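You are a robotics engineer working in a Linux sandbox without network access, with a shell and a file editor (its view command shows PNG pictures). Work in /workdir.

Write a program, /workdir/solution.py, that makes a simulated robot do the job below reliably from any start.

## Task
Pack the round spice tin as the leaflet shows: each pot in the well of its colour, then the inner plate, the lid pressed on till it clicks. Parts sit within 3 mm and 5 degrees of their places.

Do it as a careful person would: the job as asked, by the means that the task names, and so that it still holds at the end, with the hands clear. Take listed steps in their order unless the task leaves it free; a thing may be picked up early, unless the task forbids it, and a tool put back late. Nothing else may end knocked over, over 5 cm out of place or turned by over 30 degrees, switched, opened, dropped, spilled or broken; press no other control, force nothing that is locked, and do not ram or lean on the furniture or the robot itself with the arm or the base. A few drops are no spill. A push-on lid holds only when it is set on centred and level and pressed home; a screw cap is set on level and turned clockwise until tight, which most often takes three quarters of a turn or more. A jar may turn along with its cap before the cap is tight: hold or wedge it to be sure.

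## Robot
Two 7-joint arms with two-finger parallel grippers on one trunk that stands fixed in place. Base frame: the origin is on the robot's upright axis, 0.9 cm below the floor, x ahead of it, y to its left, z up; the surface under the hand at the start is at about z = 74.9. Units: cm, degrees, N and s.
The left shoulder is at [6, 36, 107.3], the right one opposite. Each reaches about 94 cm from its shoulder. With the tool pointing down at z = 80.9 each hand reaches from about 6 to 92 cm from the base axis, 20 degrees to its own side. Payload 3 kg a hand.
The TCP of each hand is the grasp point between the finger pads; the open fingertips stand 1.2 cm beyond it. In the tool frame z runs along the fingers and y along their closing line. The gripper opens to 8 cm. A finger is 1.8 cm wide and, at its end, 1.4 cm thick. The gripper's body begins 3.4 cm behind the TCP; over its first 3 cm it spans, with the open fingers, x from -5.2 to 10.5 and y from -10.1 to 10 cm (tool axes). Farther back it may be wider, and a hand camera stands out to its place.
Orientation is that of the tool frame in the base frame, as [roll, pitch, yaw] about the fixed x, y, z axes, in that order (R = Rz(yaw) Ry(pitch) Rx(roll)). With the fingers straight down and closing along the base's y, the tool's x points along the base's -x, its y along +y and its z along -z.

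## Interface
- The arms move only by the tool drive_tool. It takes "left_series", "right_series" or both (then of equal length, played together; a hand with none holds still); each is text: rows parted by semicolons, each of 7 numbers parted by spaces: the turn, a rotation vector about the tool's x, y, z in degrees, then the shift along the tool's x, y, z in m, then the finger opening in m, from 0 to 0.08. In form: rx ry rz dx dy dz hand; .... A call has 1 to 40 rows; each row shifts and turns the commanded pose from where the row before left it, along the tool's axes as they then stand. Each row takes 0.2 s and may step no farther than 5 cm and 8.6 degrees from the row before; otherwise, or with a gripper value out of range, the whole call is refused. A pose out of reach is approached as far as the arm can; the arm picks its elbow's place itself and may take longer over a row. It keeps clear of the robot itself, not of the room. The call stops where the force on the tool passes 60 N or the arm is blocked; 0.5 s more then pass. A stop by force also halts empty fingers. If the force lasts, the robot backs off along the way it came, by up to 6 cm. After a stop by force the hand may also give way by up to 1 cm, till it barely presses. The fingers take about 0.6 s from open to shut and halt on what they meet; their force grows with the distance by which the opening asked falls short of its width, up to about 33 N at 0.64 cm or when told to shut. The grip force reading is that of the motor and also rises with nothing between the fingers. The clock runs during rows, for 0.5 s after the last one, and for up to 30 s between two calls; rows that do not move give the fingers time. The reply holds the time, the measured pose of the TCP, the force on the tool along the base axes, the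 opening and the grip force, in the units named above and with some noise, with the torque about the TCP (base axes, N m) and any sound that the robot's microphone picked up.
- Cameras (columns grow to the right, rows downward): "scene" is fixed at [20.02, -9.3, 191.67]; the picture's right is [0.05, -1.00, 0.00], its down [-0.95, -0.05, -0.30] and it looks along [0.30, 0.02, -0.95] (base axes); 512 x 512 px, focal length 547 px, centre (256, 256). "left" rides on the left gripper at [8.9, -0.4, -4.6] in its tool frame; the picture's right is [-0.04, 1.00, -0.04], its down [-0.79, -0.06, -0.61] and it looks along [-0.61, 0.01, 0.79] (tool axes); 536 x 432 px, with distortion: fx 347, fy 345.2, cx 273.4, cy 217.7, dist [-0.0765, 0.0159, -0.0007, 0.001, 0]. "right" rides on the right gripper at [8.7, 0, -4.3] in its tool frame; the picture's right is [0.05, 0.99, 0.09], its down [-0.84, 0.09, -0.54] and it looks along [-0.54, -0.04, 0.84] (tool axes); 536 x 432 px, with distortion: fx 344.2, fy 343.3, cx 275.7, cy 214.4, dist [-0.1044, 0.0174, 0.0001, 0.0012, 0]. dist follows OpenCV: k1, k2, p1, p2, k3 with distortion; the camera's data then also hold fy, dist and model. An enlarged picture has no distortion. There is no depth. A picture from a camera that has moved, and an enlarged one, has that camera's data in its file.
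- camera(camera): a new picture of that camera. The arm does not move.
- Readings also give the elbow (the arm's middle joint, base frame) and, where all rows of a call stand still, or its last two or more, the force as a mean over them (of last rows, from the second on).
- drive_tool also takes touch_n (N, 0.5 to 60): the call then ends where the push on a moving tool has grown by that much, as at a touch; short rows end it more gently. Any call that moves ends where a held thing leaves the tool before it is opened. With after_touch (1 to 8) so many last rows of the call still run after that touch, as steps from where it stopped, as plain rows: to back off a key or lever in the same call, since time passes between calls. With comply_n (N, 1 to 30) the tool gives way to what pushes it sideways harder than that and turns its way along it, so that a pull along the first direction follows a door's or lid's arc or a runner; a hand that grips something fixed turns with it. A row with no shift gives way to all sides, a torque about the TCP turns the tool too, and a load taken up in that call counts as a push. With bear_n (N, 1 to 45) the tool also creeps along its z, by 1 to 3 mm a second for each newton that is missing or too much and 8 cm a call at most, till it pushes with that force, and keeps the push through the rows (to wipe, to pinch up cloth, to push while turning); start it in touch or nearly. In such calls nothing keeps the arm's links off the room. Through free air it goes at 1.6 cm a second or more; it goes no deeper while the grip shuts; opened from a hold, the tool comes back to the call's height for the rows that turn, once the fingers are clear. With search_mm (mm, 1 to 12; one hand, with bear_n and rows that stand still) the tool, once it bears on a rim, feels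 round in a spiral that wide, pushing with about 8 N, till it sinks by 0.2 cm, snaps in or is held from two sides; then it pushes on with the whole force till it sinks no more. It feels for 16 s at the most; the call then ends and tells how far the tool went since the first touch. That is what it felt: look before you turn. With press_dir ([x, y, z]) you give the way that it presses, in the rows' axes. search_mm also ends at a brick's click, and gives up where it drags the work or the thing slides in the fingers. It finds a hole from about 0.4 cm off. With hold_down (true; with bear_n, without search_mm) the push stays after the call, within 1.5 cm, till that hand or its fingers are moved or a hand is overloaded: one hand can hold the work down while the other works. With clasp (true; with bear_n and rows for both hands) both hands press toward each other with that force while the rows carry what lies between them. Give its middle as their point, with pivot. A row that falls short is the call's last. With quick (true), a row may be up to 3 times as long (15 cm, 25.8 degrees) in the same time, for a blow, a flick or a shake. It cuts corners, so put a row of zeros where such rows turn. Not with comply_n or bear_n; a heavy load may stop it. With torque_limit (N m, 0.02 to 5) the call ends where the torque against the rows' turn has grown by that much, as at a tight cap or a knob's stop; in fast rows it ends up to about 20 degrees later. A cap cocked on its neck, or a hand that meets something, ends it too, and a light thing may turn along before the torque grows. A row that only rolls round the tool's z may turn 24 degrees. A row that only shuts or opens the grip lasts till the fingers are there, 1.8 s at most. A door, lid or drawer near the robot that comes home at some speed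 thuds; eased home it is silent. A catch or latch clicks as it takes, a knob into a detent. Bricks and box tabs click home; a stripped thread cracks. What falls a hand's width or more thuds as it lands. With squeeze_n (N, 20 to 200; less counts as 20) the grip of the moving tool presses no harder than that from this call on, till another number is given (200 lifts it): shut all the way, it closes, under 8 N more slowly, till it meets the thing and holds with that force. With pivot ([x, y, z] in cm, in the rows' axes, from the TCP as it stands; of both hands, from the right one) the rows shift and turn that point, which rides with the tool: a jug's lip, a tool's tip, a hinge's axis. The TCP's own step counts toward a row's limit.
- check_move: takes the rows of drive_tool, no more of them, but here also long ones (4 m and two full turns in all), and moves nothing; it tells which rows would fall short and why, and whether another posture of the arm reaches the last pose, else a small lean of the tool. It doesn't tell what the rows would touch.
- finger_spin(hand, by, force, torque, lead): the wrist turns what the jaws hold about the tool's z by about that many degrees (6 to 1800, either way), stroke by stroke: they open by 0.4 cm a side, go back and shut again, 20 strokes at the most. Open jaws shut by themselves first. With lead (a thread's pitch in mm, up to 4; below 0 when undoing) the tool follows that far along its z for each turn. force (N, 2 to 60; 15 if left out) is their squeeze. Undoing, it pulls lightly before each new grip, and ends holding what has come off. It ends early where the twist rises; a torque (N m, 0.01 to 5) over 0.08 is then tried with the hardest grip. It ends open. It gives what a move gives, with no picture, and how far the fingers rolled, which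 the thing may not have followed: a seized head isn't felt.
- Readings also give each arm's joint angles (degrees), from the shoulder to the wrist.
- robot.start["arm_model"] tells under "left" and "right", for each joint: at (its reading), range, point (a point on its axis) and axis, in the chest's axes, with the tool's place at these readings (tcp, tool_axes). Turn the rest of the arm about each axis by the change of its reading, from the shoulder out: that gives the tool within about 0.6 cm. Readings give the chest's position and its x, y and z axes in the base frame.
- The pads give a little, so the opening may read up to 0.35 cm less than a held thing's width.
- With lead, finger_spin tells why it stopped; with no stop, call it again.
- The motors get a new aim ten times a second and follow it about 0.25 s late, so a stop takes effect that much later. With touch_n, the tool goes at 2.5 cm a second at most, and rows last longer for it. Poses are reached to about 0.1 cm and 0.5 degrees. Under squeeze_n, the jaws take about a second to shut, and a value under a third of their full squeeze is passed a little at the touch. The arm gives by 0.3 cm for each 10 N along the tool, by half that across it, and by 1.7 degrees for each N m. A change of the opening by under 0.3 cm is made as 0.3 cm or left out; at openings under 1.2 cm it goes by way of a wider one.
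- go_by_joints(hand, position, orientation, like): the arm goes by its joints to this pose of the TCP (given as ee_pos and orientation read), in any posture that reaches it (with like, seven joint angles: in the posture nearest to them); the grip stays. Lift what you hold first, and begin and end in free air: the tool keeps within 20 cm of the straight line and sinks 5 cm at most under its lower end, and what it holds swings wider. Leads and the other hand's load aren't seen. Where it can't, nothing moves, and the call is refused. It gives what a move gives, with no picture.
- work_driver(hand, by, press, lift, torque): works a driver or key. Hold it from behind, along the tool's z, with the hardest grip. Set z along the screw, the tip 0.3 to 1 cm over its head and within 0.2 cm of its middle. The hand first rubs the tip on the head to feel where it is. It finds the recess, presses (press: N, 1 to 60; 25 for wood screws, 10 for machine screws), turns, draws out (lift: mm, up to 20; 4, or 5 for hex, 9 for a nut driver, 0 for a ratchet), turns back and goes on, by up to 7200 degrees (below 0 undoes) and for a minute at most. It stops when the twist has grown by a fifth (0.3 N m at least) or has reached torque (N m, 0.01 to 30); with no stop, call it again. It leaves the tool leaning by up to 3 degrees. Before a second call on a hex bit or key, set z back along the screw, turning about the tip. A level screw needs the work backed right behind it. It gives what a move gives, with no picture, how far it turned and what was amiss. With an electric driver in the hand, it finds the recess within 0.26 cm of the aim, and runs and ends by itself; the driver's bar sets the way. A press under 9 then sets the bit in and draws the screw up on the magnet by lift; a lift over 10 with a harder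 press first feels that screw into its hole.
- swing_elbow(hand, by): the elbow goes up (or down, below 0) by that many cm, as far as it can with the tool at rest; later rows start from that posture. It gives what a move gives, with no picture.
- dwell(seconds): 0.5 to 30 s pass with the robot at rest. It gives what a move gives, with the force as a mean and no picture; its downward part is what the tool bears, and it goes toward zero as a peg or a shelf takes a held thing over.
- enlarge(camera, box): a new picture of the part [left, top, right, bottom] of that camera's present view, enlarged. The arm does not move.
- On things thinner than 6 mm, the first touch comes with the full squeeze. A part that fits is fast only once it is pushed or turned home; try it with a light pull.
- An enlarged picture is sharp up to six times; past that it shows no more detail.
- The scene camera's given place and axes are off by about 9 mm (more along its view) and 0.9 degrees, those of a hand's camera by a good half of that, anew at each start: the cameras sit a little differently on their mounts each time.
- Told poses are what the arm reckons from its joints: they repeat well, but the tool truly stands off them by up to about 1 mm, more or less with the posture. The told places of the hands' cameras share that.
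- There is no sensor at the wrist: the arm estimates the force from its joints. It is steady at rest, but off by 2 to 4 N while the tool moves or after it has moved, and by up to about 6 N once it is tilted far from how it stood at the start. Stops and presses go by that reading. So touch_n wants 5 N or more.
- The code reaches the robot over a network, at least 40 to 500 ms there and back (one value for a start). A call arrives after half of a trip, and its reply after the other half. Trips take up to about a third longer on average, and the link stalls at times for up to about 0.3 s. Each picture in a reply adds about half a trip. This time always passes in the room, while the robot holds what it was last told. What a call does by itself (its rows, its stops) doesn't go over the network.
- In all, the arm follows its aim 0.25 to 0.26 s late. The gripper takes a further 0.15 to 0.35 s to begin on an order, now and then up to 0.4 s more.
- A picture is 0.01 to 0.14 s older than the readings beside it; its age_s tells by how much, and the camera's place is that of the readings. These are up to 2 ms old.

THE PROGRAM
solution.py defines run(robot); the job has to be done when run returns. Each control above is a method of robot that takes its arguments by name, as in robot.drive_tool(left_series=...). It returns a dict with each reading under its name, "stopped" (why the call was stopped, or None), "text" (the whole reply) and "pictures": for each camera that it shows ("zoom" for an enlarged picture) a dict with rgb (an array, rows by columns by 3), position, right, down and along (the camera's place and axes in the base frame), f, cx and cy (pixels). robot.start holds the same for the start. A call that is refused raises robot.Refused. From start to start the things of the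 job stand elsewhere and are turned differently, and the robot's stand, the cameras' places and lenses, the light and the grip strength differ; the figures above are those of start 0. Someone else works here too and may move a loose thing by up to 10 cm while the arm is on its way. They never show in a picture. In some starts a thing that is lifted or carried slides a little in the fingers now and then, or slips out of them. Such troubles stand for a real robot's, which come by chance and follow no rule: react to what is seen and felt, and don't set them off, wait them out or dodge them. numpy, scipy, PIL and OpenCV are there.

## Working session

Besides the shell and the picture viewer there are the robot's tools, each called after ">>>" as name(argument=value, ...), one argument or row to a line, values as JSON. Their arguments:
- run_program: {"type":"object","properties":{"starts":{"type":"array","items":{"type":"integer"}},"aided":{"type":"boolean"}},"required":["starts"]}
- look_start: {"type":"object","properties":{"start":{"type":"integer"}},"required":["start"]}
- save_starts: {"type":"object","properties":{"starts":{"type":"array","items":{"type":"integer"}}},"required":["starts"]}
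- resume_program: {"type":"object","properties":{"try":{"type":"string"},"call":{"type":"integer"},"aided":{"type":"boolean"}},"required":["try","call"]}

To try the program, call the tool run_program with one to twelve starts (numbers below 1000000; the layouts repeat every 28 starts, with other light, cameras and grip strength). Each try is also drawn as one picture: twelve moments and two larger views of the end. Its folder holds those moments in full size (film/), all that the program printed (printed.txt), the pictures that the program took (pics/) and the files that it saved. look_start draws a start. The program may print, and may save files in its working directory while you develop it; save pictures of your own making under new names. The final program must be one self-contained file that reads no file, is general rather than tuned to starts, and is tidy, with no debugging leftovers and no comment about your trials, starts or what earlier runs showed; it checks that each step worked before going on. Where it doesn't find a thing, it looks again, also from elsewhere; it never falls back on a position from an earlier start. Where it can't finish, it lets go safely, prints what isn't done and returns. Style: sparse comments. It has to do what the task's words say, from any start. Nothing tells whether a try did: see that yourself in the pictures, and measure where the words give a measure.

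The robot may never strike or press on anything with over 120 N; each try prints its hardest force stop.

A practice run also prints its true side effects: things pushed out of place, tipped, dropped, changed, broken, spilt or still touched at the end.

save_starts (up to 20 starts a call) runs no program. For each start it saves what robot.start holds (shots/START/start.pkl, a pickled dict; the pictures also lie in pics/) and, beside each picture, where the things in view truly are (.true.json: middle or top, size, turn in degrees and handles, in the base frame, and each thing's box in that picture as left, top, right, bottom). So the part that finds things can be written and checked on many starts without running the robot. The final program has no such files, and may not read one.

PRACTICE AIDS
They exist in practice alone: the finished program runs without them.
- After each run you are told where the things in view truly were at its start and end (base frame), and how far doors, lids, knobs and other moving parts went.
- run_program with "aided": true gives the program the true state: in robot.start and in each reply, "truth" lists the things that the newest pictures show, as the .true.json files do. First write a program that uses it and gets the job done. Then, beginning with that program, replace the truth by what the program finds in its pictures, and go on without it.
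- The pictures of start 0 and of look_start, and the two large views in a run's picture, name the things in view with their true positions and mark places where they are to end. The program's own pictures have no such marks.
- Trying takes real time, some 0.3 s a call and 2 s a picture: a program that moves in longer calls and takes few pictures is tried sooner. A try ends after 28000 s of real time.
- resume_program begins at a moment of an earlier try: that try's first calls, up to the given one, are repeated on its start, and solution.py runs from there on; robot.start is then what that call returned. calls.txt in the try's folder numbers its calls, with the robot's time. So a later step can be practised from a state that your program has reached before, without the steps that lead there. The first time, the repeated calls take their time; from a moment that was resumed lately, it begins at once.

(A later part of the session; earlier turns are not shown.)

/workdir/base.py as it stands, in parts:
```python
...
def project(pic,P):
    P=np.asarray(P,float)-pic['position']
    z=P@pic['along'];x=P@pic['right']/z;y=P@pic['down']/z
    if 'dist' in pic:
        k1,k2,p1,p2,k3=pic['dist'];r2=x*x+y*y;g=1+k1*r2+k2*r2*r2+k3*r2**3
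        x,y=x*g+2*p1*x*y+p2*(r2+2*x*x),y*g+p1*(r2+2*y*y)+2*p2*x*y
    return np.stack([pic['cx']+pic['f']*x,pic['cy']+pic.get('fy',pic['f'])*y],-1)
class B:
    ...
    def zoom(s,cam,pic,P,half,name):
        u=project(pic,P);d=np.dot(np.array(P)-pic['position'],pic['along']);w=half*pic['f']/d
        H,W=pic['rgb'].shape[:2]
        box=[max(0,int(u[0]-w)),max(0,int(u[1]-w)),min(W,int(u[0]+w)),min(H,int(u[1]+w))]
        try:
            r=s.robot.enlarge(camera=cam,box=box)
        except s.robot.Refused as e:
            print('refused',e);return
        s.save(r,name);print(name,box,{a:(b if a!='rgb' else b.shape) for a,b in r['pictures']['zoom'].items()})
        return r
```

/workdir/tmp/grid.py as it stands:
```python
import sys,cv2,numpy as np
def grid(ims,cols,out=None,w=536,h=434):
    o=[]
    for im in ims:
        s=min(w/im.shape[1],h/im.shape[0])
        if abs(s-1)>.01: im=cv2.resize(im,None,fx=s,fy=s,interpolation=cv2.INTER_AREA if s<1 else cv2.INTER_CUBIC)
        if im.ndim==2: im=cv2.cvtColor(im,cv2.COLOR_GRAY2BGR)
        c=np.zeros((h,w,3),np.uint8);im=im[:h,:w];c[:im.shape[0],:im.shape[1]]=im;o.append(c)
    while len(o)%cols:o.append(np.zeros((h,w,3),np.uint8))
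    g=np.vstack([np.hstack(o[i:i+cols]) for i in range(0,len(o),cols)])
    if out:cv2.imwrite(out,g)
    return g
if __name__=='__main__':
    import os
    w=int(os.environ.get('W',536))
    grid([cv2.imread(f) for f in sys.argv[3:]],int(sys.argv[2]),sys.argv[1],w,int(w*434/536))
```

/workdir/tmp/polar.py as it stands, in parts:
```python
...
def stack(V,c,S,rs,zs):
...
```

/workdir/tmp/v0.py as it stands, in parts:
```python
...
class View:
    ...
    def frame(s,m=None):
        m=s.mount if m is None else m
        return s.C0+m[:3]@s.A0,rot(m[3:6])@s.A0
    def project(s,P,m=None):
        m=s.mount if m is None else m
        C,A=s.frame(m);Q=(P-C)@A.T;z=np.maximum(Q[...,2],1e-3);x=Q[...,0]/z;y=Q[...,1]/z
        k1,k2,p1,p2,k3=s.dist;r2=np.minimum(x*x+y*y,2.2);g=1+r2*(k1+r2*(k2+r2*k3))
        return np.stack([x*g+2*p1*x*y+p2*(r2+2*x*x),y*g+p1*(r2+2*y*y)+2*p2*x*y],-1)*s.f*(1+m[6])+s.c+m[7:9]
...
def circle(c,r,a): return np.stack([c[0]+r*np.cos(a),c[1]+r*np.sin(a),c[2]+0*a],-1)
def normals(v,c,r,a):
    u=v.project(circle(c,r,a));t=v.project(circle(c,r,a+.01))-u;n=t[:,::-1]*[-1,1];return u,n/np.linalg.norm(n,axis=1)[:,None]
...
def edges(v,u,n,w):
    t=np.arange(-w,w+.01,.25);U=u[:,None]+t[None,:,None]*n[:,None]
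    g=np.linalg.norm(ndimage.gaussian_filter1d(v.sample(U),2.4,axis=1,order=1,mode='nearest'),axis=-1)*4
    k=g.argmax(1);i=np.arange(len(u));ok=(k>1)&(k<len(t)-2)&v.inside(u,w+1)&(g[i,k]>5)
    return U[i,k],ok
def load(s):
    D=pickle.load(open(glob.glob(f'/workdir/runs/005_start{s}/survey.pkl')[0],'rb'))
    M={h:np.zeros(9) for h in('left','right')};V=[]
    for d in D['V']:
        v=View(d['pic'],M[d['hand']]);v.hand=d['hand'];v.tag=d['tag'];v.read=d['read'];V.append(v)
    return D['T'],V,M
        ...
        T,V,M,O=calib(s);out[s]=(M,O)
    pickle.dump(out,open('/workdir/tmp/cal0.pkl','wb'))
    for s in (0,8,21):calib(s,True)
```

View /workdir/tmp/g.png

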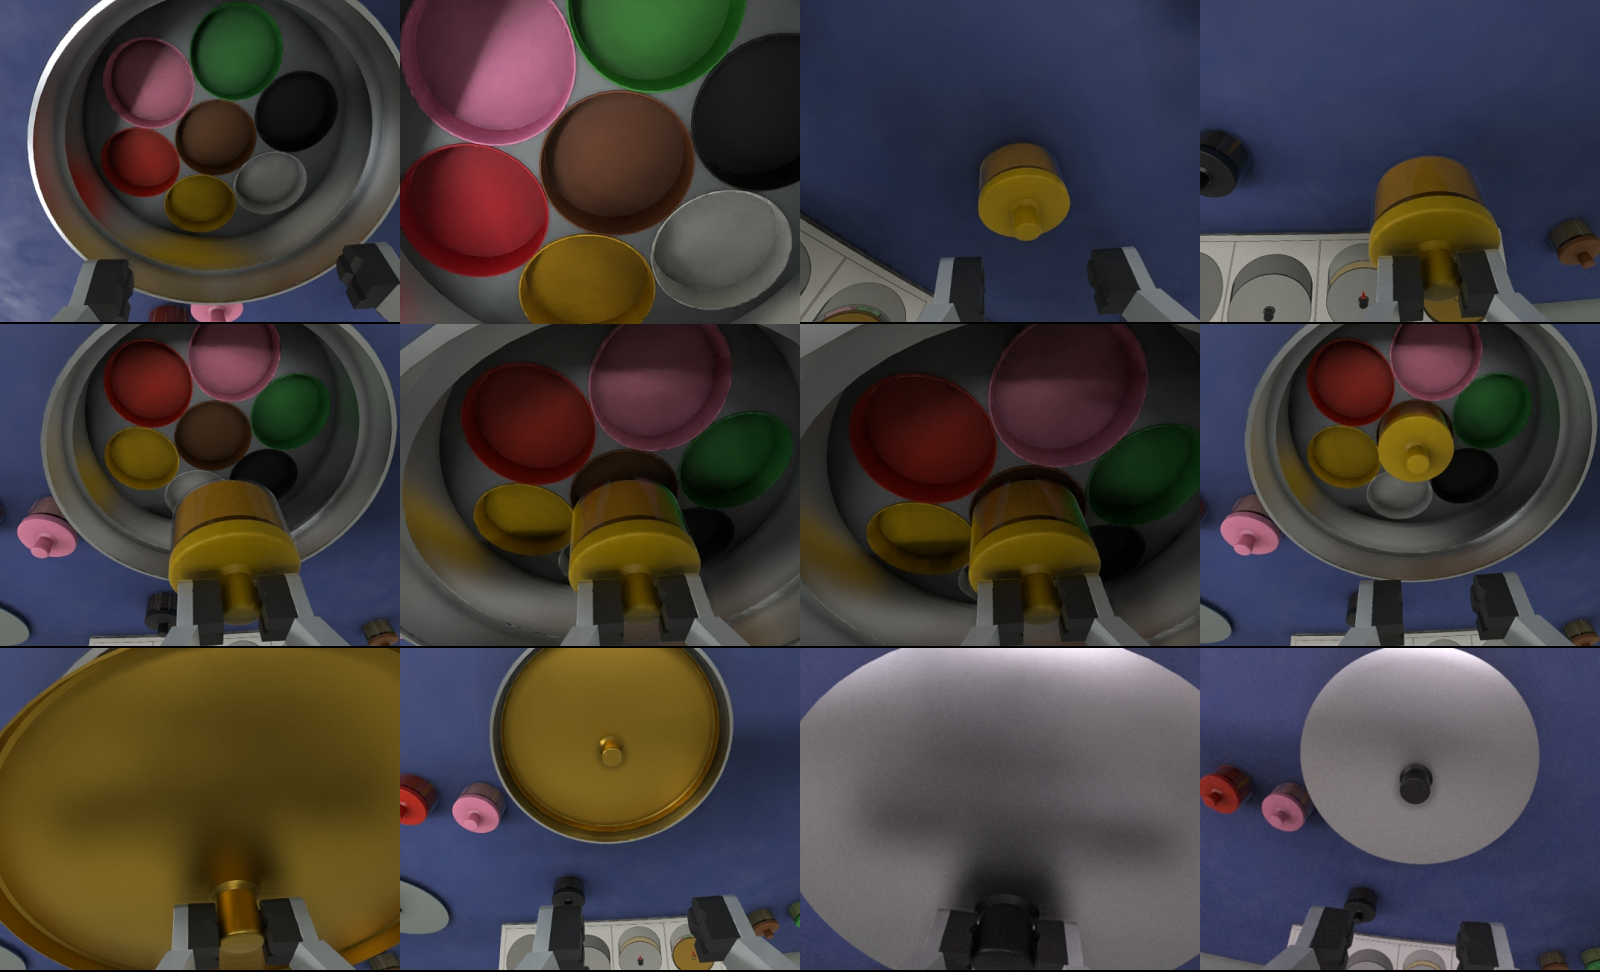

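```bash
cd /workdir; cat > tmp/meas.py <<'E'
from v0 import *
cal=pickle.load(open('/workdir/tmp/cal0.pkl','rb'));M=cal[0][0]
D=pickle.load(open('/workdir/runs/007_start0/survey.pkl','rb'))['V']
V=[]
for d in D:
    v=View(d['pic'],M[d['hand']]);v.tag=d['tag'];v.img=v.rgb.astype(np.float32);v.read=d['read'];V.append(v)
for n,t in(('potz','potz'),('tin_topz','tinz'),('plate','plate'),('platez','platez')):
    r=pickle.load(open(f'/workdir/runs/003_start0/{n}.pkl','rb'));v=View(list(r['pictures'].values())[0],M['left']);v.tag=t;v.img=v.rgb.astype(np.float32);V.append(v)
z0=74.87;S=.924
def draw(v,c,rings,box=None,k=2):
    im=cv2.resize(np.clip(v.rgb[:,:,::-1]*1.4,0,255).astype(np.uint8),None,fx=k,fy=k,interpolation=cv2.INTER_CUBIC)
    for dx,dy,r,z in rings:
        for u in v.project(circle([c[0]+dx*S,c[1]+dy*S,c[2]+z*S],r*S,np.linspace(0,6.283,60))):
            cv2.circle(im,tuple(np.round((u+.5)*k-.5).astype(int).tolist()),1,(255,255,0),-1)
    return im
a=np.linspace(0,2*np.pi,72,endpoint=False)
def side(v,c,r,s):
    C,_=v.frame();d=(np.stack([np.cos(a),np.sin(a)],1)@(C[:2]-c[:2]))-r
    return a[d*s>0] if s else a
def fit(views,c0,model,x0,prior,ws=(8,5,3,2,2)):
    n=len(x0);x=np.r_[x0,np.zeros(3*len(views))]
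    for w in ws:
        obs=[]
        for i,v in enumerate(views):
            for j,(dx,dy,r,z,s) in enumerate(model(x[:n])):
                c=c0+x[n+3*i:n+3*i+3]+S*np.array([dx,dy,z]);aa=side(v,c,r*S,s)
                if len(aa)<3:continue
                u,nn=normals(v,c,r*S,aa);e,ok=edges(v,u,nn,w*(v.f[0]/350)**.7)
                if ok.any():obs.append((i,j,aa[ok],e[ok],nn[ok]))
        def res(x):
            m=model(x[:n])
            return np.concatenate([((views[i].project(circle(c0+x[n+3*i:n+3*i+3]+S*np.array([m[j][0],m[j][1],m[j][3]]),m[j][2]*S,aa))-e)*nn).sum(1) for i,j,aa,e,nn in obs]+[x[n:]*np.tile([3,3,prior],len(views))])
        r=least_squares(res,x,loss='cauchy',f_scale=.7);x=r.x
    print(x[:n],'med',np.median(abs(r.fun)).round(2));print(x[n:].reshape(-1,3))
    return x[:n],c0+x[n:].reshape(-1,3)
def tin(x):
    yaw,p,r,z,ri,rf,zf=x
    W=[(0,0)]+[(p*np.cos(yaw+k*np.pi/3),p*np.sin(yaw+k*np.pi/3)) for k in range(6)]
    return [(0,0,10,8.7,-1),(0,0,ri,8.7,0)]+[(*w,r,z,-1) for w in W]+[(*w,r,zf,1) for w in W]
tv=[v for v in V if v.tag in('tin','tinz')]
x,c=fit(tv,np.array([45.2,-2.95,z0]),tin,[np.radians(166),6.2,3.05,1.95,9.7,2.95,.6],60,(4,3,2,2))
ims=[draw(tv[i],c[i],[m[:4] for m in tin(x)[:9]]) for i in (2,3)]
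def pot(x):
    return [(0,0,2.8,x[0],-1),(0,0,2.8,x[1],1),(0,0,x[2],x[3],1),(0,0,.75,x[4],-1)]
pv=[v for v in V if v.tag in('pot','potz')]
x,c=fit(pv,np.array([67.62,7.5,z0]),pot,[3.55,2.9,2.65,.1,5.25],60,(4,3,2,2))
ims+=[draw(pv[i],c[i],[m[:4] for m in pot(x)]) for i in (3,4)]
grid(ims,2,'/workdir/tmp/g.png',800,648)
E
cd tmp; python3 meas.py
```

```text
[2.901e+00 6.238e+00 3.059e+00 2.006e+00 9.736e+00 2.767e+10 1.656e+00] med 0.41
[[-0.042  0.095  0.013]
 [-0.006  0.084  0.025]
 [-0.027  0.05   0.027]
 [ 0.001  0.049  0.022]
 [ 0.012  0.072  0.032]
 [ 0.027  0.094  0.022]
 [ 0.015  0.067 -0.043]]
[3.576 2.92  2.656 0.207 5.309] med 0.24
[[ 0.014  0.054  0.008]
 [ 0.008  0.062  0.001]
 [-0.032  0.078  0.004]
 [-0.025  0.073 -0.007]
 [-0.048  0.073 -0.015]]
```

View /workdir/tmp/g.png

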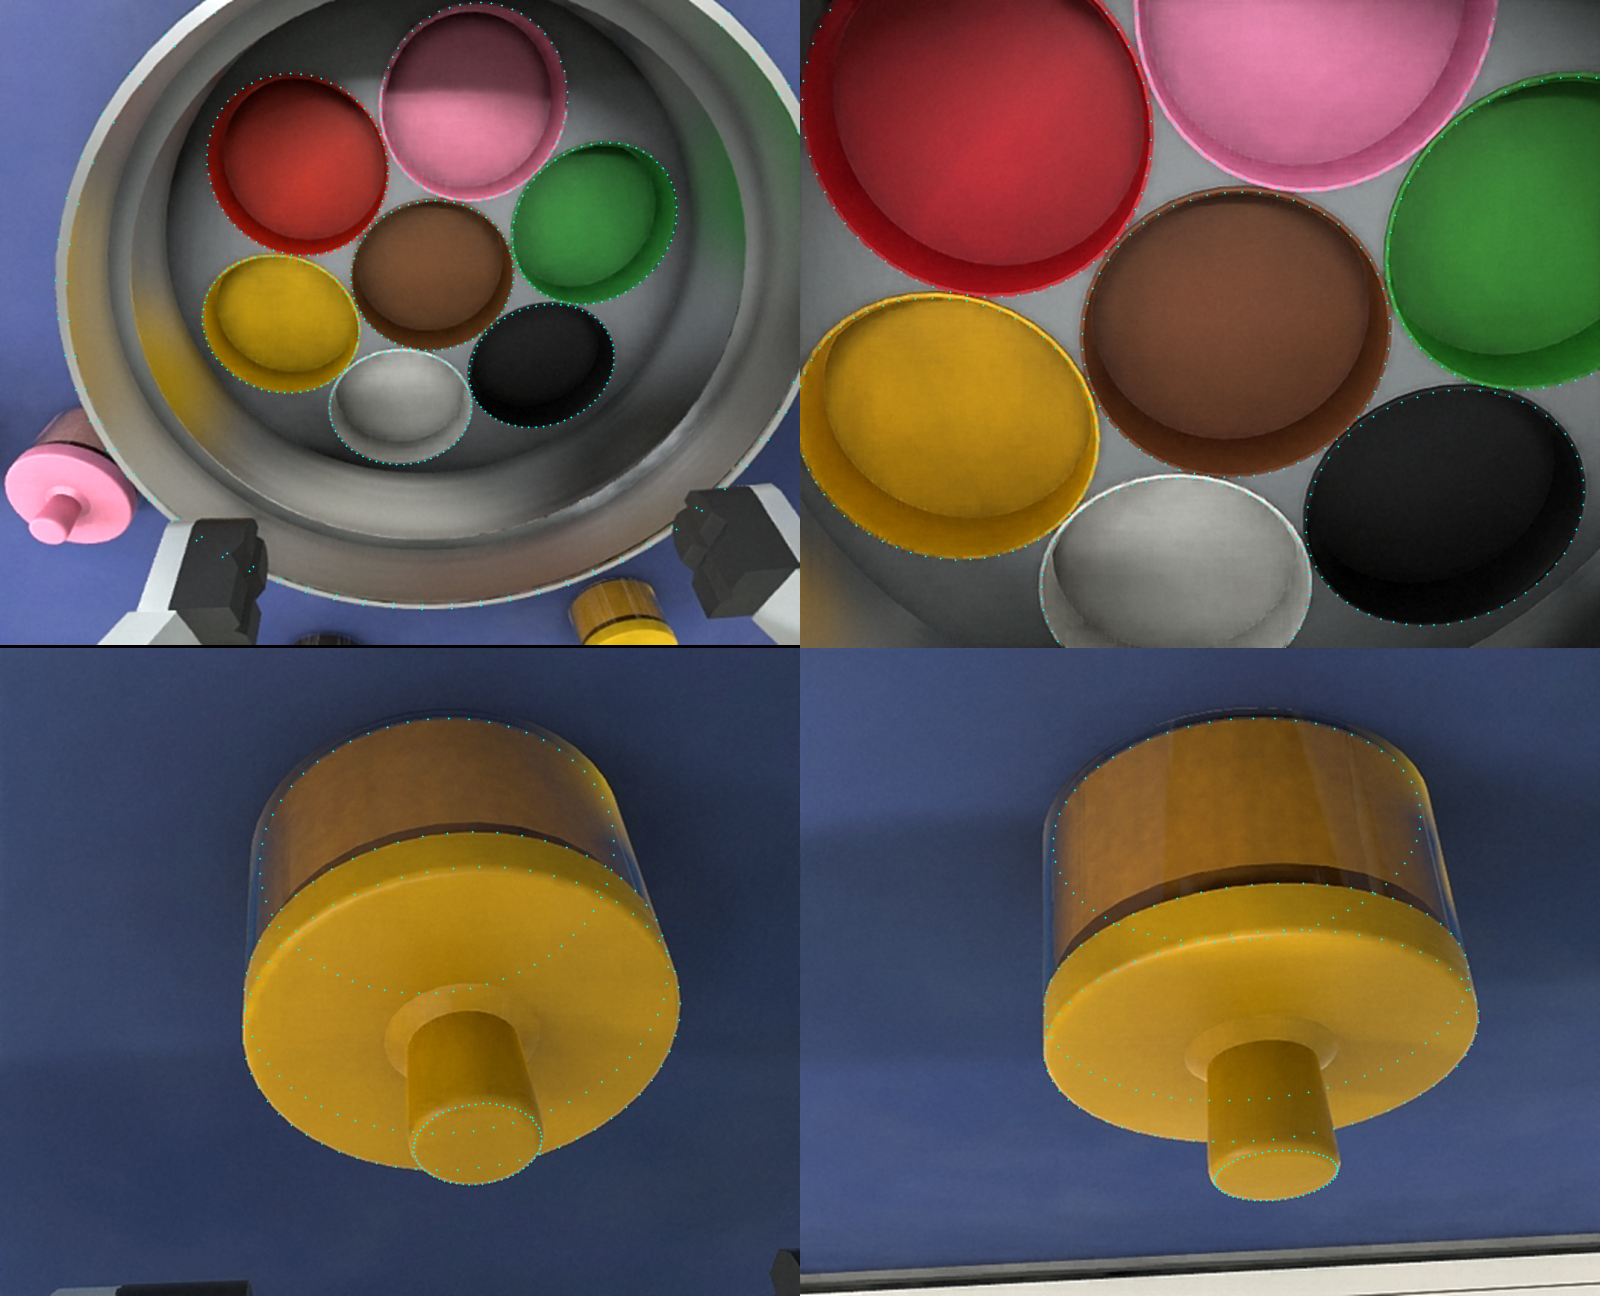

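```bash
cd /workdir; cat > src/a_core.py <<'E'
"""Packs the spice tin: pots in the leaflet's order, then the inner plate, then the lid.

Lengths are in cm, in the base frame. Parts are described for a tin of radius 10;
the common scale, the table's height and the cameras' mounts are measured on the spot.
"""
import itertools
from collections import namedtuple

import cv2
import numpy as np
from scipy import ndimage
from scipy.optimize import least_squares, linear_sum_assignment
from scipy.spatial.transform import Rotation

UP = np.array([0.0, 0.0, 1.0])
SIDES = {"left": 1, "right": -1}
FINGERTIP, PALM = 1.2, 3.4

# A ring is a visible circular edge: radius, height, and the half on which a camera sees it.
FAR, ALL, NEAR = -1, 0, 1
Shape = namedtuple("Shape", "radius top face knob height seat rings")
POT = Shape(2.8, 3.56, 3.6, 0.75, 5.3, 0.6,
            ((2.8, 3.56, FAR), (2.8, 2.92, NEAR), (2.66, 0.2, NEAR), (0.75, 5.27, FAR)))
PLATE = Shape(9.5, 1.0, 0.4, 0.9, 2.1, 6.2,
              ((9.5, 1.0, FAR), (9.5, 0.2, NEAR), (0.9, 2.05, FAR)))
LID = Shape(10.05, 1.0, 1.0, 1.2, 3.2, 8.0,
            ((10.05, 0.97, FAR), (10.05, 0.75, NEAR), (1.2, 3.15, FAR)))
TIN = Shape(10.0, 8.7, 8.7, 0.0, 8.7, 0.0, ((10.0, 8.7, ALL), (9.72, 8.7, ALL)))
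WELL_PITCH, WELL_RADIUS, WELL_TOP = 6.24, 3.06, 2.0
LEDGE_RADIUS = 9.2
WELLS = np.array([[0, 0, 0]] + [[WELL_PITCH * np.cos(a), WELL_PITCH * np.sin(a), 0]
                                for a in np.radians(range(0, 360, 60))])
COLOURS = {"red": (160, 32, 30), "pink": (190, 105, 140), "yellow": (180, 140, 20),
           "green": (42, 115, 45), "brown": (105, 62, 38), "white": (170, 170, 166),
           "black": (34, 34, 34)}


class Trouble(Exception):
    """A step did not work out."""


def norm(v):
    return np.linalg.norm(v, axis=-1)


def turn(vector):
    return cv2.Rodrigues(np.asarray(vector, float))[0]


def turn_vector(matrix):
    return Rotation.from_matrix(matrix).as_rotvec()


def heading(angle):
    return np.stack([np.cos(angle), np.sin(angle), np.zeros_like(angle, float)], -1)


def around(count):
    return heading(np.linspace(0, 2 * np.pi, count, endpoint=False))


def lattice(*axes):
    return np.stack(np.meshgrid(*axes, indexing="ij"), -1)


def span(reach, step):
    count = int(round(reach / step))
    return np.arange(-count, count + 1) * step


def at_height(point, z):
    return np.array([point[0], point[1], z], float)


def sample(image, pixels):
    flat = pixels.reshape(-1, 2).astype(np.float32)
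    count = len(flat)
    width = min(max(count, 1), 4096)
    block = np.zeros((count // width + 1, width, 2), np.float32)
    block.reshape(-1, 2)[:count] = flat
    out = cv2.remap(image, block, None, cv2.INTER_LINEAR, borderMode=cv2.BORDER_REPLICATE)
    return out.reshape(-1, *image.shape[2:])[:count].reshape(pixels.shape[:-1] + image.shape[2:])


class Part:
    """A round part; pos is the middle of its underside."""

    def __init__(self, name, shape, pos, scale, spin=(0.0, 0.0, 0.0)):
        self.name, self.shape, self.scale = name, shape, scale
        self.pos, self.spin = np.array(pos, float), np.array(spin, float)

    def moved(self, pos, spin=None):
        return Part(self.name, self.shape, pos, self.scale, self.spin if spin is None else spin)

    @property
    def radius(self):
        return self.shape.radius * self.scale

    @property
    def axis(self):
        return turn(self.spin)[:, 2]

    @property
    def tilt(self):
        return np.degrees(np.arccos(np.clip(self.axis[2], -1, 1)))

    def place(self, local):
        return self.pos + self.scale * np.asarray(local) @ turn(self.spin).T

    def local(self, points):
        return (points - self.pos) @ turn(self.spin) / self.scale

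    def hides(self, eye, points):
        """Which of the points lie behind this part as seen from eye."""
        eye, points = self.local(eye), self.local(points)
        ray = eye - points
        rise = np.where(abs(ray[..., 2]) < 1e-6, 1e-6, ray[..., 2])
        nearest = -(points[..., :2] * ray[..., :2]).sum(-1) / ((ray[..., :2] ** 2).sum(-1) + 1e-9)

        def level(z):
            return np.clip((z - points[..., 2]) / rise, 0, 1)

        def off_axis(t):
            return norm(points[..., :2] + t[..., None] * ray[..., :2])

        def meets(radius, top):
            low, high = np.minimum(level(0), level(top)), np.maximum(level(0), level(top))
            return (high > low) & (off_axis(np.clip(nearest, low, high)) < radius + 0.15)

        solid = meets(self.shape.radius, self.shape.top)
        if self.shape is not TIN:
            return solid | meets(self.shape.knob, self.shape.height)
        walled = (off_axis(level(TIN.top)) > 9.55) | (
            (off_axis(level(PLATE.seat)) > LEDGE_RADIUS - 0.15) & (points[..., 2] < PLATE.seat - 0.3))
        return np.where(norm(points[..., :2]) < 9.7, walled, solid)

    def outline(self, view, others=(), wells=True):
        """Local points and tangents of the edges that this view should show."""
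        eye = self.local(view.eye)
        rings = [(np.zeros(3), *ring) for ring in self.shape.rings]
        if self.shape is TIN and wells:
            rings += [(middle, WELL_RADIUS, WELL_TOP, ALL) for middle in WELLS]
        points, tangents = [], []
        for middle, radius, z, side in rings:
            out = around(int(30 * radius ** 0.7))
            out = out[(out @ (eye - middle) - radius) * side * np.sign(eye[2] - z) >= 0]
            points.append(middle + radius * out + z * UP)
            tangents.append(np.cross(UP, out))
        points, tangents = np.concatenate(points), np.concatenate(tangents)
        placed = self.place(points)
        keep = view.shows(placed, [p for p in others if p.name != self.name])
        if self.shape is TIN:
            keep &= (points[:, 2] > WELL_TOP + 1) | ~self.hides(view.eye, placed)
        return points[keep], tangents[keep], keep.mean()


class Camera:
    """What is learnt about a camera: its mount's error (shift, turn) and its colour cast."""

    def __init__(self):
        self.mount = np.zeros(6)
        self.gain = np.ones(3, np.float32)


class View:
    def __init__(self, picture, camera, tool=None):
        self.camera, self.tool = camera, tool
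        self.rgb = picture["rgb"].astype(np.float32)
        self.told_eye = np.array(picture["position"], float)
        u, _, v = np.linalg.svd(np.array([picture["right"], picture["down"], picture["along"]], float))
        self.told_axes = u @ v
        self.focal = np.array([picture["f"], picture.get("fy", picture["f"])])
        self.centre = np.array([picture["cx"], picture["cy"]]) - 0.5
        self.dist = np.array(picture.get("dist", np.zeros(5)), float)
        self.fields = {}
        self.mask_fingers()

    def mask_fingers(self, margin=0.25):
        self.clear = np.zeros(self.rgb.shape[:2], np.uint8)
        self.clear[3:-3, 3:-3] = 255
        if self.tool is None:
            return
        pos, axes, opening = self.tool
        for side, (low, high, thick) in itertools.product((-1, 1), ((-1, FINGERTIP, 1.5), (-3.4, -1, 3.2))):
            box = lattice([-1 - margin, 1 + margin], side * (opening / 2 + np.array([-margin, thick + margin])),
                          [low, high + margin]).reshape(-1, 3)
            corners = np.clip(self.project(pos + box @ axes.T), -3000, 3000).astype(np.int32)
            cv2.fillConvexPoly(self.clear, cv2.convexHull(corners), 0)

    @property
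    def eye(self):
        return self.told_eye + self.camera.mount[:3] @ self.told_axes

    def project(self, points, mount=None):
        mount = self.camera.mount if mount is None else mount
        q = (points - self.told_eye - mount[:3] @ self.told_axes) @ (turn(mount[3:]) @ self.told_axes).T
        depth = np.maximum(q[..., 2], 1e-2)
        x, y = q[..., 0] / depth, q[..., 1] / depth
        k1, k2, p1, p2, k3 = self.dist
        r2 = np.minimum(x * x + y * y, 2.2)
        gain = 1 + r2 * (k1 + r2 * (k2 + r2 * k3)) + 2 * np.clip(p1 * y + p2 * x, -0.01, 0.01)
        return np.stack([x * gain + p2 * r2, y * gain + p1 * r2], -1) * self.focal + self.centre

    def pixel_size(self, point):
        return norm(point - self.eye) / self.focal[0]

    def shows(self, points, parts=()):
        seen = sample(self.clear, self.project(points)) > 250
        for part in parts:
            seen &= ~part.hides(self.eye, points)
        return seen

    def colours(self, points):
        return sample(self.rgb, self.project(points)) * self.camera.gain

    def field(self, blur):
        if blur not in self.fields:
            self.fields[blur] = edge_field(self.rgb, blur) * (self.clear[..., None] > 0)
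        return self.fields[blur]

    def normals(self, points, tangents):
        along = self.project(points + 0.01 * tangents) - self.project(points)
        return along[:, ::-1] * [-1, 1] / (norm(along)[:, None] + 1e-12)

    def agreement(self, points, normals, blur=0.8):
        """From -1 to 1: how clearly an edge with the given normal runs through each point."""
        doubled = np.stack([normals[:, 0] ** 2 - normals[:, 1] ** 2, 2 * normals.prod(1)], -1)
        return (sample(self.field(blur), self.project(points)) * doubled).sum(-1)

    def edges(self, points, normals, reach):
        """The nearest clear edge across each point, in pixels, and whether there is one."""
        steps = span(reach + 2, 0.25)
        start = self.project(points)
        line = start[:, None] + steps[:, None] * normals[:, None]
        beside = (normals[:, ::-1] * [-1, 1])[:, None]
        profile = sum(sample(self.rgb, line + k * beside) for k in (-1.2, 0, 1.2)) / 3
        slope = 4 * norm(ndimage.gaussian_filter1d(profile, 2.4, axis=1, order=1, mode="nearest"))
        peak = (slope == ndimage.maximum_filter1d(slope, 7, axis=1)) & (abs(steps) <= reach)
        merit = slope * peak * np.exp(-(steps / reach) ** 2)
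        row, best = np.arange(len(start)), np.clip(merit.argmax(1), 1, len(steps) - 2)
        before, here, after = (slope[row, best + k] for k in (-1, 0, 1))
        shift = steps[best] + 0.25 * np.clip((after - before) / (2 * (2 * here - before - after) + 1e-6), -1, 1)
        found = start + shift[:, None] * normals
        return found, peak[row, best] & (here > 3.5) & (sample(self.clear, found) > 250)


def edge_field(rgb, blur):
    """Edge direction as (cos 2a, sin 2a), fading out where the contrast is low."""
    image = cv2.GaussianBlur(np.sqrt(rgb + 10), (0, 0), blur)
    gx, gy = (cv2.Sobel(image, -1, *order, scale=(blur + 0.5) / 8) for order in ((1, 0), (0, 1)))
    xx, yy, xy = (cv2.transform(a, np.ones((1, 3))) for a in (gx * gx, gy * gy, gx * gy))
    return np.stack([xx - yy, 2 * xy], -1) / (xx + yy + 0.09)[..., None]


def match(view, part, reach, others=(), rise=0.0, wells=True):
    """Slides the part's outline over the picture; gives the best place and its score."""
    local, tangents, _ = part.outline(view, others, wells)
    if len(local) < 12:
        return part, 0.0
    stride = 1 + len(local) // 220
    points = part.place(local[::stride])
    normals = view.normals(points, tangents[::stride] @ turn(part.spin).T)
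    pixel = view.pixel_size(points.mean(0))
    blur = 0.8 if pixel > 0.08 else 1.6
    step = 1.2 * blur * pixel
    shifts = lattice(span(reach, step), span(reach, step), span(rise, 2 * step)).reshape(-1, 3)
    scores = view.agreement(points + shifts[:, None], normals, blur).mean(1)
    return part.moved(part.pos + shifts[scores.argmax()]), scores.max()


def trace(view, part, reach, others=(), wells=True):
    """Pairs outline points with picture edges: local points, pixels, normals, number sought."""
    local, tangents, _ = part.outline(view, others, wells)
    if not len(local):
        return local, np.zeros((0, 2)), np.zeros((0, 2)), 0
    points = part.place(local)
    normals = view.normals(points, tangents @ turn(part.spin).T)
    pixels, found = view.edges(points, normals, reach)
    return local[found], pixels[found], normals[found], len(local)


def refine(views, part, freedom, others=(), anchor=None, reaches=(4, 2.5, 1.5)):
    """Fits the pose to the edges; gives it with the share of the outline that lies on edges.

    freedom: how far x, y, z (cm) and the three turns (rad) may stray from the anchor's.
    """
    anchor = anchor or part
    freedom = np.array(freedom, float)
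    free = freedom > 0

    def posed(x):
        change = np.zeros(6)
        change[free] = x * freedom[free]
        return anchor.moved(anchor.pos + change[:3], turn_vector(turn(change[3:]) @ turn(anchor.spin)))

    def misfit(x):
        trial = posed(x)
        return np.concatenate([((view.project(trial.place(local)) - pixels) * normals).sum(1)
                               for view, (local, pixels, normals, _) in zip(views, traces)] + [0.5 * x])

    x = np.r_[part.pos - anchor.pos, turn_vector(turn(part.spin) @ turn(anchor.spin).T)][free] / freedom[free]
    for reach in reaches:
        traces = [trace(view, posed(x), reach, others) for view in views]
        x = least_squares(misfit, x, loss="soft_l1", f_scale=0.3, xtol=1e-4, ftol=1e-5).x
    sought = sum(t[3] for t in traces)
    return posed(x), (abs(misfit(x)[:-len(x)]) < 0.9).sum() / max(sought, 20)
E
cat > src/b_find.py <<'E'


class Chart:
    """A level grid over the table; rows run along x, columns along y."""

    def __init__(self, step, low=(15.0, -90.0), high=(120.0, 90.0)):
        self.step, self.low = step, np.array(low, float)
        self.xy = lattice(np.arange(low[0], high[0], step), np.arange(low[1], high[1], step))

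    def level(self, z):
        return np.dstack([self.xy, np.full(self.xy.shape[:2], z)])

    def read(self, layer, points):
        return sample(layer, ((points[..., :2] - self.low) / self.step)[..., ::-1])

    def peaks(self, layer, floor, gap, count):
        size = 2 * int(gap / self.step) + 1
        rows, cols = np.nonzero((layer == ndimage.maximum_filter(layer, size)) & (layer > floor))
        best = np.argsort(-layer[rows, cols])[:count]
        return list(zip(rows[best], cols[best]))

    def circles(self, view, z, radii):
        """For each radius, how well a level circle at height z round each cell lies on edges."""
        pixels = view.project(self.level(z))
        blur = self.step / view.pixel_size(at_height(view.eye, z)) / 2.5
        seen = cv2.erode(sample(view.clear, pixels), np.ones((3, 3))) > 250
        field = edge_field(sample(cv2.GaussianBlur(view.rgb, (0, 0), blur), pixels), 0.7) * seen[..., None]
        scores = []
        for radius in np.asarray(radii) / self.step:
            offsets = lattice(*[span(radius + 2, 1)] * 2)
            angle = 2 * np.arctan2(offsets[..., 0], offsets[..., 1])
            ring = np.maximum(0, 1 - abs(norm(offsets) - radius))
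            ring /= ring.sum()
            total = cv2.filter2D(field[..., 0], -1, ring * np.cos(angle), borderType=cv2.BORDER_CONSTANT)
            total += cv2.filter2D(field[..., 1], -1, ring * np.sin(angle), borderType=cv2.BORDER_CONSTANT)
            scores.append(total)
        return np.array(scores), seen


def tone(rgb):
    """Two colour ratios and the brightness, as logarithms."""
    log = np.log(np.asarray(rgb, np.float32) + 12)
    return np.stack([log[..., 0] - log[..., 1], log[..., 2] - log[..., 1], log.max(-1)], -1)


def colour_gaps(rgb):
    """How far a colour lies from each of COLOURS."""
    return norm((tone(rgb)[..., None, :] - tone(list(COLOURS.values()))) * [1, 0.8, 0.5])


def colour_name(rgb):
    return list(COLOURS)[colour_gaps(rgb).argmin()]


def face_colour(view, middle, radius, others=()):
    points = middle + radius * np.concatenate([share * around(16) for share in (0.55, 0.7, 0.85)])
    seen = view.shows(points, others)
    return np.median(view.colours(points[seen]), axis=0) if seen.mean() > 0.3 else None


def name_disc(view, middle, radius):
    """Tells the tin, the plate and the lid apart by what lies inside a large circle."""
    points = middle + radius * np.concatenate([share * around(40) for share in np.arange(0.25, 0.9, 0.1)])
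    seen = view.shows(points)
    if seen.mean() < 0.5:
        return None
    red, blue, light = tone(view.colours(points[seen])).T
    if np.mean((blue < -0.55) & (red > 0) & (red < 0.75)) > 0.85:
        return "plate"
    if np.mean(np.hypot(red - np.median(red), blue - np.median(blue)) < 0.1) > 0.85:
        knob = middle + lattice(span(2, 0.25), span(2, 0.25), [1.0]).reshape(-1, 3)
        dark = np.mean(tone(view.colours(knob))[:, 2] < np.median(light) - 0.5)
        return "lid" if dark > 0.1 and np.hypot(np.median(red), np.median(blue)) < 0.3 else None
    hues = [red > 0.8, (red < -0.4) & (blue < -0.3), (blue < -0.8) & (red < 0.6), (red > 0.3) & (blue > 0.1)]
    return "tin" if sum(hue.mean() > 0.015 for hue in hues) >= 2 else None


def find_discs(view, table):
    """The tin, plate and lid as they appear in one view."""
    chart, radii, found = Chart(0.4), np.arange(8.2, 11.5, 0.25), {}
    for z, shapes in ((TIN.top, {"tin": TIN}), (LID.top, {"plate": PLATE, "lid": LID})):
        scores, _ = chart.circles(view, table + z, radii)
        for cell in chart.peaks(scores.max(0), 0.42, 6, 5):
            radius = radii[scores[:, cell[0], cell[1]].argmax()]
            name = name_disc(view, at_height(chart.xy[cell], table + z), radius)
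            if name in shapes and name not in found:
                found[name] = Part(name, shapes[name], at_height(chart.xy[cell], table),
                                   radius / shapes[name].radius)
    return list(found.values())


def judge_pot(views, pot, others):
    """The score of the pot's outline and its colour in each view that shows enough of it."""
    scores, colours = [], []
    others = [p for p in others if p.name != pot.name]
    for view in views:
        if not view.shows(pot.place(POT.top * UP)):
            continue
        local, tangents, share = pot.outline(view, others)
        colour = face_colour(view, pot.place(POT.top * UP), pot.radius, others)
        if share > 0.55 and colour is not None:
            points = pot.place(local)
            scores.append(view.agreement(points, view.normals(points, tangents)).mean())
            colours.append(colour)
    return np.array(scores), np.array(colours)


def find_pots(views, table, scale, others, chart):
    """The best upright pot of each colour that stands on the table within the chart."""
    total, count = 0, 0
    for view in views:
        scores, seen = chart.circles(view, table + 3.3 * scale, [POT.radius * scale])
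        total, count = total + scores[0] * seen, count + seen
    best = {}
    for cell in chart.peaks(total / np.maximum(count, 1), 0.25, 2, 40):
        pot = Part("pot", POT, at_height(chart.xy[cell], table), scale)
        if any(norm((pot.pos - p.pos)[:2]) < p.radius + pot.radius - 1 for p in others):
            continue
        showing = [view for view in views if view.shows(pot.place(POT.top * UP))]
        pot, share = refine(showing, pot, [1, 1, 0, 0, 0, 0], others, reaches=(4, 1.5))
        scores, colours = judge_pot(showing, pot, others)
        if len(scores) < min(2, len(views)):
            continue
        good = scores >= np.median(scores)
        gaps = np.median(colour_gaps(colours[good]), axis=0)
        pot.name = list(COLOURS)[gaps.argmin()]
        merit = scores[good].mean() + share - gaps.min()
        DEBUG(pot, scores[good].mean(), share, gaps.min(), merit, np.median(colours[good], axis=0))
        if merit > best.get(pot.name, (0.7,))[0]:
            best[pot.name] = merit, pot
    return {name: pot for name, (_, pot) in best.items()}


def adjust(sightings, table, scale, tolerance):
    """Fits the cameras' mounts, the table's height, the scale and the parts' places together.

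    A sighting is (view, part, local points, pixels, normals); the parts stand on the table.
    """
    cameras = list({id(s[0].camera): s[0].camera for s in sightings}.values())
    parts = list({id(s[1]): s[1] for s in sightings}.values())
    spread = np.array([0.5] * 3 + [0.008] * 3)
    split = 2 + 6 * len(cameras)

    def misfit(x):
        mounts, poses, out = x[2:split].reshape(-1, 6), x[split:].reshape(-1, 3), []
        for view, part, local, pixels, normals in sightings:
            px, py, yaw = poses[parts.index(part)]
            points = [px, py, x[0]] + x[1] * local @ turn(yaw * UP).T
            gaps = ((view.project(points, mounts[cameras.index(view.camera)] * spread) - pixels) * normals).sum(1)
            out.append(gaps * view.pixel_size(part.pos) / tolerance)
        return np.concatenate(out + [mounts.ravel(), 0.1 * (x - start)])

    start = np.concatenate([[table, scale]] + [c.mount / spread for c in cameras]
                           + [[*p.pos[:2], p.spin[2]] for p in parts])
    x = least_squares(misfit, start, loss="soft_l1", x_scale="jac", ftol=1e-5, max_nfev=25).x
    for camera, mount in zip(cameras, x[2:split].reshape(-1, 6)):
        camera.mount = mount * spread
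    for part, (px, py, yaw) in zip(parts, x[split:].reshape(-1, 3)):
        part.pos, part.spin, part.scale = np.array([px, py, x[0]]), yaw * UP, x[1]
    return x[0], x[1]


def turn_of_wells(views, tin, others=()):
    """The tin, turned by up to 30 degrees so that its wells lie on those in the pictures."""
    def score(trial):
        total = 0.0
        for view in views:
            local, tangents, _ = trial.outline(view, others)
            points = trial.place(local)
            total += view.agreement(points, view.normals(points, tangents @ turn(trial.spin).T), 1.6).sum()
        return total

    return max((tin.moved(tin.pos, tin.spin + a * UP) for a in np.radians(span(30, 2))), key=score)


def name_wells(views, tin, others=()):
    """The well's number for each colour."""
    costs = np.zeros((len(WELLS), len(COLOURS)))
    for number, middle in enumerate(WELLS):
        colours = [face_colour(view, tin.place(middle + WELL_TOP * UP), 2.6 * tin.scale, [tin, *others])
                   for view in views]
        colours = [c for c in colours if c is not None]
        if not colours:
            raise Trouble("a well can't be seen")
        costs[number] = np.median(colour_gaps(np.array(colours)), axis=0)
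    numbers, colours = linear_sum_assignment(costs)
    DEBUG(costs[numbers, colours])
    if costs[numbers, colours].max() > 0.65:
        raise Trouble("the wells' colours are unclear")
    return {list(COLOURS)[c]: int(n) for n, c in zip(numbers, colours)}
E
cat > src/c_world.py <<'E'


class World:
    """What is known about the table and the things on it."""

    def __init__(self):
        self.cameras = {name: Camera() for name in ("left", "right", "scene")}
        self.table, self.scale = 74.0, 1.0
        self.parts, self.wells, self.sightings = {}, {}, []

    @property
    def things(self):
        return list(self.parts.values())

    def locate_discs(self, seen):
        """Rough places of the large parts and rough mounts, from (view, part) pairs."""
        self.scale = np.median([part.scale for _, part in seen])
        sightings = []
        for name in {part.name for _, part in seen}:
            group = [(view, part) for view, part in seen if part.name == name]
            places = np.array([part.pos for _, part in group])
            close = norm(places[:, None] - places) < 3.5
            members = close[close.sum(1).argmax()]
            part = self.parts[name] = group[0][1].moved(places[members].mean(0))
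            out = around(8)
            local = part.shape.radius * out + part.shape.top * UP
            for view, apparent in itertools.compress(group, members):
                points = apparent.place(local)
                sightings.append((view, part, local, view.project(points), view.normals(points, np.cross(UP, out))))
        self.table, self.scale = adjust(sightings, self.table, self.scale, 0.2)

    def calibrate(self, views, parts, reaches, wells=True, keep=False):
        """Improves all estimates with the edges of these parts in these views."""
        for reach in reaches:
            fresh = []
            for view, part in itertools.product(views, parts):
                apparent = match(view, part, reach, self.things, wells=wells)[0] if reach else part
                *found, sought = trace(view, apparent, 2.5 if reach else 1.5, self.things, wells)
                if len(found[0]) > max(25, 0.55 * sought):
                    fresh.append((view, part, *found))
            self.table, self.scale = adjust(self.sightings + fresh, self.table, self.scale, 0.05)
        for part in self.things:
            part.scale = self.scale
            if abs(part.pos[2] - self.table) < 0.4:
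                part.pos[2] = self.table
        if keep:
            self.sightings += fresh

    def balance_colours(self, views):
        lid = self.parts["lid"]
        for camera in self.cameras.values():
            greys = [face_colour(view, lid.place(LID.top * UP), lid.radius) for view in views if view.camera is camera]
            greys = [grey.mean() / grey for grey in greys if grey is not None]
            if greys:
                camera.gain = np.clip(camera.gain * np.median(greys, axis=0), 0.8, 1.25)
E
cat > tmp/lib.py <<'E'
import sys,glob,pickle,time,os
os.environ['OMP_NUM_THREADS']='1';os.environ['OPENBLAS_NUM_THREADS']='1'
sys.path[:0]=['/workdir/tmp']
from grid import grid
LOG=[]
def DEBUG(*a):LOG.append(a)
for f in sorted(glob.glob('/workdir/src/*.py')):exec(compile(open(f).read(),f,'exec'))
np.set_printoptions(precision=2,suppress=True,linewidth=170)
NAMES={'red':'chilli pot','pink':'rock salt pot','yellow':'turmeric pot','green':'fennel pot','brown':'ajwain pot','white':'salt pot','black':'mustard pot','tin':'round spice tin','lid':'spice tin lid','plate':'brass inner plate'}
def load(s):
    D=pickle.load(open(f'/workdir/runs/005_start{s}/survey.pkl','rb'));W=World();V=[]
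    for d in D['V']:
        h=d['hand'];r=d['read']
        v=View(d['pic'],W.cameras[h],(np.array(r[h+'_ee_pos']),Rotation.from_euler('xyz',r[h+'_orientation'],degrees=True).as_matrix(),r[h+'_opening']));v.tag=d['tag'];v.hand=h;V.append(v)
    sc=View(pickle.load(open(f'/workdir/shots/{s}/start.pkl','rb'))['pictures']['scene'],W.cameras['scene']);sc.tag='scene';V.append(sc)
    return D['T'],V,W
STARTS=[int(a) for a in sys.argv[1:] if a.isdigit()] or (0,1,3,8,10,12,13,14,17,21)
E
cat > tmp/t1.py <<'E'
from lib import *
cal=pickle.load(open('/workdir/tmp/cal0.pkl','rb'));COL={}
for s in STARTS:
    T,V,W=load(s);t0=time.time();S=[v for v in V if v.tag=='survey']
    for v in S:v.mask_fingers(1.)
    seen=[(v,p) for v in S for p in find_discs(v,W.table)]
    bad=[(p.name,p.pos) for v,p in seen if norm(p.pos[:2]-T[NAMES[p.name]]['centre'][:2])>3]
    W.locate_discs(seen);t1=time.time();z1=W.table
    for v in V:v.mask_fingers()
    W.calibrate(S,W.things,(.8,),False);W.balance_colours(S)
    W.parts['tin']=turn_of_wells(S,W.parts['tin']);W.calibrate(S,W.things,(.4,));t2=time.time()
    LOG.clear();P=find_pots(S,W.table,W.scale,W.things,Chart(.25));W.parts.update(P);t3=time.time()
    tr=[l for l in LOG if norm(l[0].pos[:2]-T[NAMES[l[0].name]]['centre'][:2])<1];fa=[l for l in LOG if not any(l is t for t in tr)]
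    for l in tr:COL.setdefault(l[0].name,[]).append(l[5])
    W.calibrate(S,W.things,(0,0),keep=True)
    W.wells=name_wells(S,W.parts['tin'])
    E=np.array([p.pos[:2]-T[NAMES[n]]['centre'][:2] for n,p in W.parts.items()])
    tt=T['round spice tin']
    print(s,[sum(p.name==n for v,p in seen) for n in('tin','plate','lid')],bad,len(P),'dz %.2f %.2f dS %.3f yaw %.1f'%(z1-tt['foot_top_z'][0],W.table-tt['foot_top_z'][0],W.scale-tt['size'][0]/20,(np.degrees(W.parts['tin'].spin[2])-tt['yaw']+30)%60-30),E.mean(0),abs(E).max(0),'t %.1f %.1f %.1f %.1f'%(t1-t0,t2-t1,t3-t2,time.time()-t3))
    w=min(tr,key=lambda l:l[4]);print('   worst true',w[0].name,np.array(w[1:5]),'best false',[(l[0].name,l[0].pos[:2],np.array(l[1:5])) for l in sorted(fa,key=lambda l:-l[4])[:1]],LOG[-1][0].max().round(2))
    pickle.dump((W,V,T),open(f'/workdir/tmp/w{s}.pkl','wb'))
for n,c in COL.items():print(n,np.median(c,0),tone(c).std(0))
E
cd tmp; python3 t1.py
```

```text
Traceback (most recent call last):
  File "/workdir/tmp/t1.py", line 16, in <module>
    W.wells=name_wells(S,W.parts['tin'])
            ~~~~~~~~~~^^^^^^^^^^^^^^^^^^
  File "/workdir/src/b_find.py", line 189, in name_wells
    raise Trouble("the wells' colours are unclear")
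lib.Trouble: the wells' colours are unclear
```

```bash
cd /workdir/tmp; sed -i "s/^    W.wells=name_wells(S,W.parts\['tin'\])/    try:W.wells=name_wells(S,W.parts['tin'])\n    except Trouble:print('WELLS',LOG[-1])/" t1.py; python3 t1.py
```

```text
WELLS (array([0.29, 0.1 , 0.09, 0.52, 0.36, 0.68, 0.57]),)
0 [9, 7, 6] [('tin', array([45. ,  1.2, 74. ])), ('tin', array([47. ,  0.8, 74. ]))] 7 dz -1.40 -0.26 dS -0.003 yaw 0.2 [-0.08 -0.04] [0.36 0.46] t 4.5 2.5 1.3 7.2
   worst true brown [0.6  0.33 0.21 0.72] best false [('black', array([ 28.13, -60.98]), array([0.25, 0.36, 0.06, 0.54]))] 0.68
1 [8, 10, 5] [('lid', array([20.6, -4.8, 74. ]))] 7 dz -0.52 0.14 dS -0.003 yaw -0.1 [-0.04 -0.01] [0.12 0.06] t 4.8 2.4 1.4 7.3
   worst true green [0.79 0.83 0.22 1.4 ] best false [('white', array([37.58, 63.71]), array([0.35, 0.44, 0.12, 0.68]))] 0.54
3 [10, 8, 8] [('tin', array([57.8,  3.6, 74. ]))] 7 dz -0.01 -0.00 dS -0.002 yaw -0.3 [ 0.06 -0.06] [0.14 0.1 ] t 4.7 2.5 1.4 8.9
   worst true green [0.75 0.8  0.3  1.24] best false [('white', array([ 41.01, -21.3 ]), array([0.55, 0.28, 0.15, 0.68]))] 0.5
8 [9, 8, 8] [] 7 dz -0.54 0.10 dS 0.000 yaw 0.3 [0.03 0.1 ] [0.09 0.19] t 4.5 2.7 1.4 10.4
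   worst true red [0.83 0.71 0.38 1.15] best false [('white', array([86.75,  0.82]), array([0.35, 0.34, 0.12, 0.57]))] 0.56
10 [6, 9, 6] [] 7 dz 0.20 0.11 dS -0.002 yaw 0.5 [-0.16 -0.25] [0.25 0.31] t 4.7 2.5 1.2 7.6
   worst true red [0.85 0.73 0.33 1.25] best false [('white', array([ 94.2 , -34.45]), array([0.39, 0.32, 0.13, 0.58]))] 0.45
12 [9, 10, 7] [('tin', array([ 65. , -13.2,  74. ])), ('tin', array([ 67. , -11.6,  74. ]))] 7 dz 0.45 -0.06 dS 0.001 yaw 0.4 [ 0.1  -0.06] [0.17 0.11] t 4.2 2.4 1.2 7.0
   worst true green [0.76 0.59 0.14 1.22] best false [('brown', array([ 39.24, -72.78]), array([0.63, 0.23, 0.24, 0.63]))] 0.54
13 [6, 7, 10] [] 7 dz 0.26 -0.17 dS 0.001 yaw 0.3 [0.1  0.03] [0.19 0.08] t 4.1 2.6 1.3 1.5
   worst true red [0.82 0.74 0.29 1.27] best false [('white', array([103.14,  23.4 ]), array([0.28, 0.39, 0.03, 0.64]))] 0.62
14 [9, 8, 9] [] 7 dz -0.67 -0.04 dS -0.000 yaw -0.0 [0.08 0.01] [0.15 0.09] t 4.3 2.6 1.3 8.8
   worst true yellow [0.85 0.74 0.44 1.15] best false [('white', array([ 57.48, -72.59]), array([0.6 , 0.28, 0.09, 0.79]))] 0.32
17 [8, 8, 5] [] 7 dz 0.21 0.09 dS -0.002 yaw -0.1 [0.   0.13] [0.08 0.18] t 4.2 2.2 1.3 4.6
   worst true red [0.83 0.72 0.3  1.25] best false [('white', array([98.46, 12.31]), array([0.25, 0.35, 0.07, 0.53]))] 0.6
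21 [11, 8, 11] [] 7 dz -0.15 -0.04 dS -0.000 yaw 0.2 [0.09 0.06] [0.17 0.17] t 4.5 2.7 1.4 10.7
   worst true brown [0.71 0.73 0.21 1.23] best false [('black', array([70.26, 80.41]), array([0.6 , 0.25, 0.28, 0.57]))] 0.48
white [173.57 171.43 171.73] [0.01 0.02 0.07]
red [140.81  35.18  27.99] [0.1  0.16 0.13]
green [ 46.75 103.55  48.36] [0.06 0.07 0.1 ]
pink [178.97 103.83 131.3 ] [0.04 0.04 0.1 ]
yellow [162.62 131.54  18.07] [0.02 0.27 0.08]
black [32.96 32.46 33.16] [0.01 0.01 0.05]
brown [84.92 53.64 33.02] [0.03 0.07 0.11]
```

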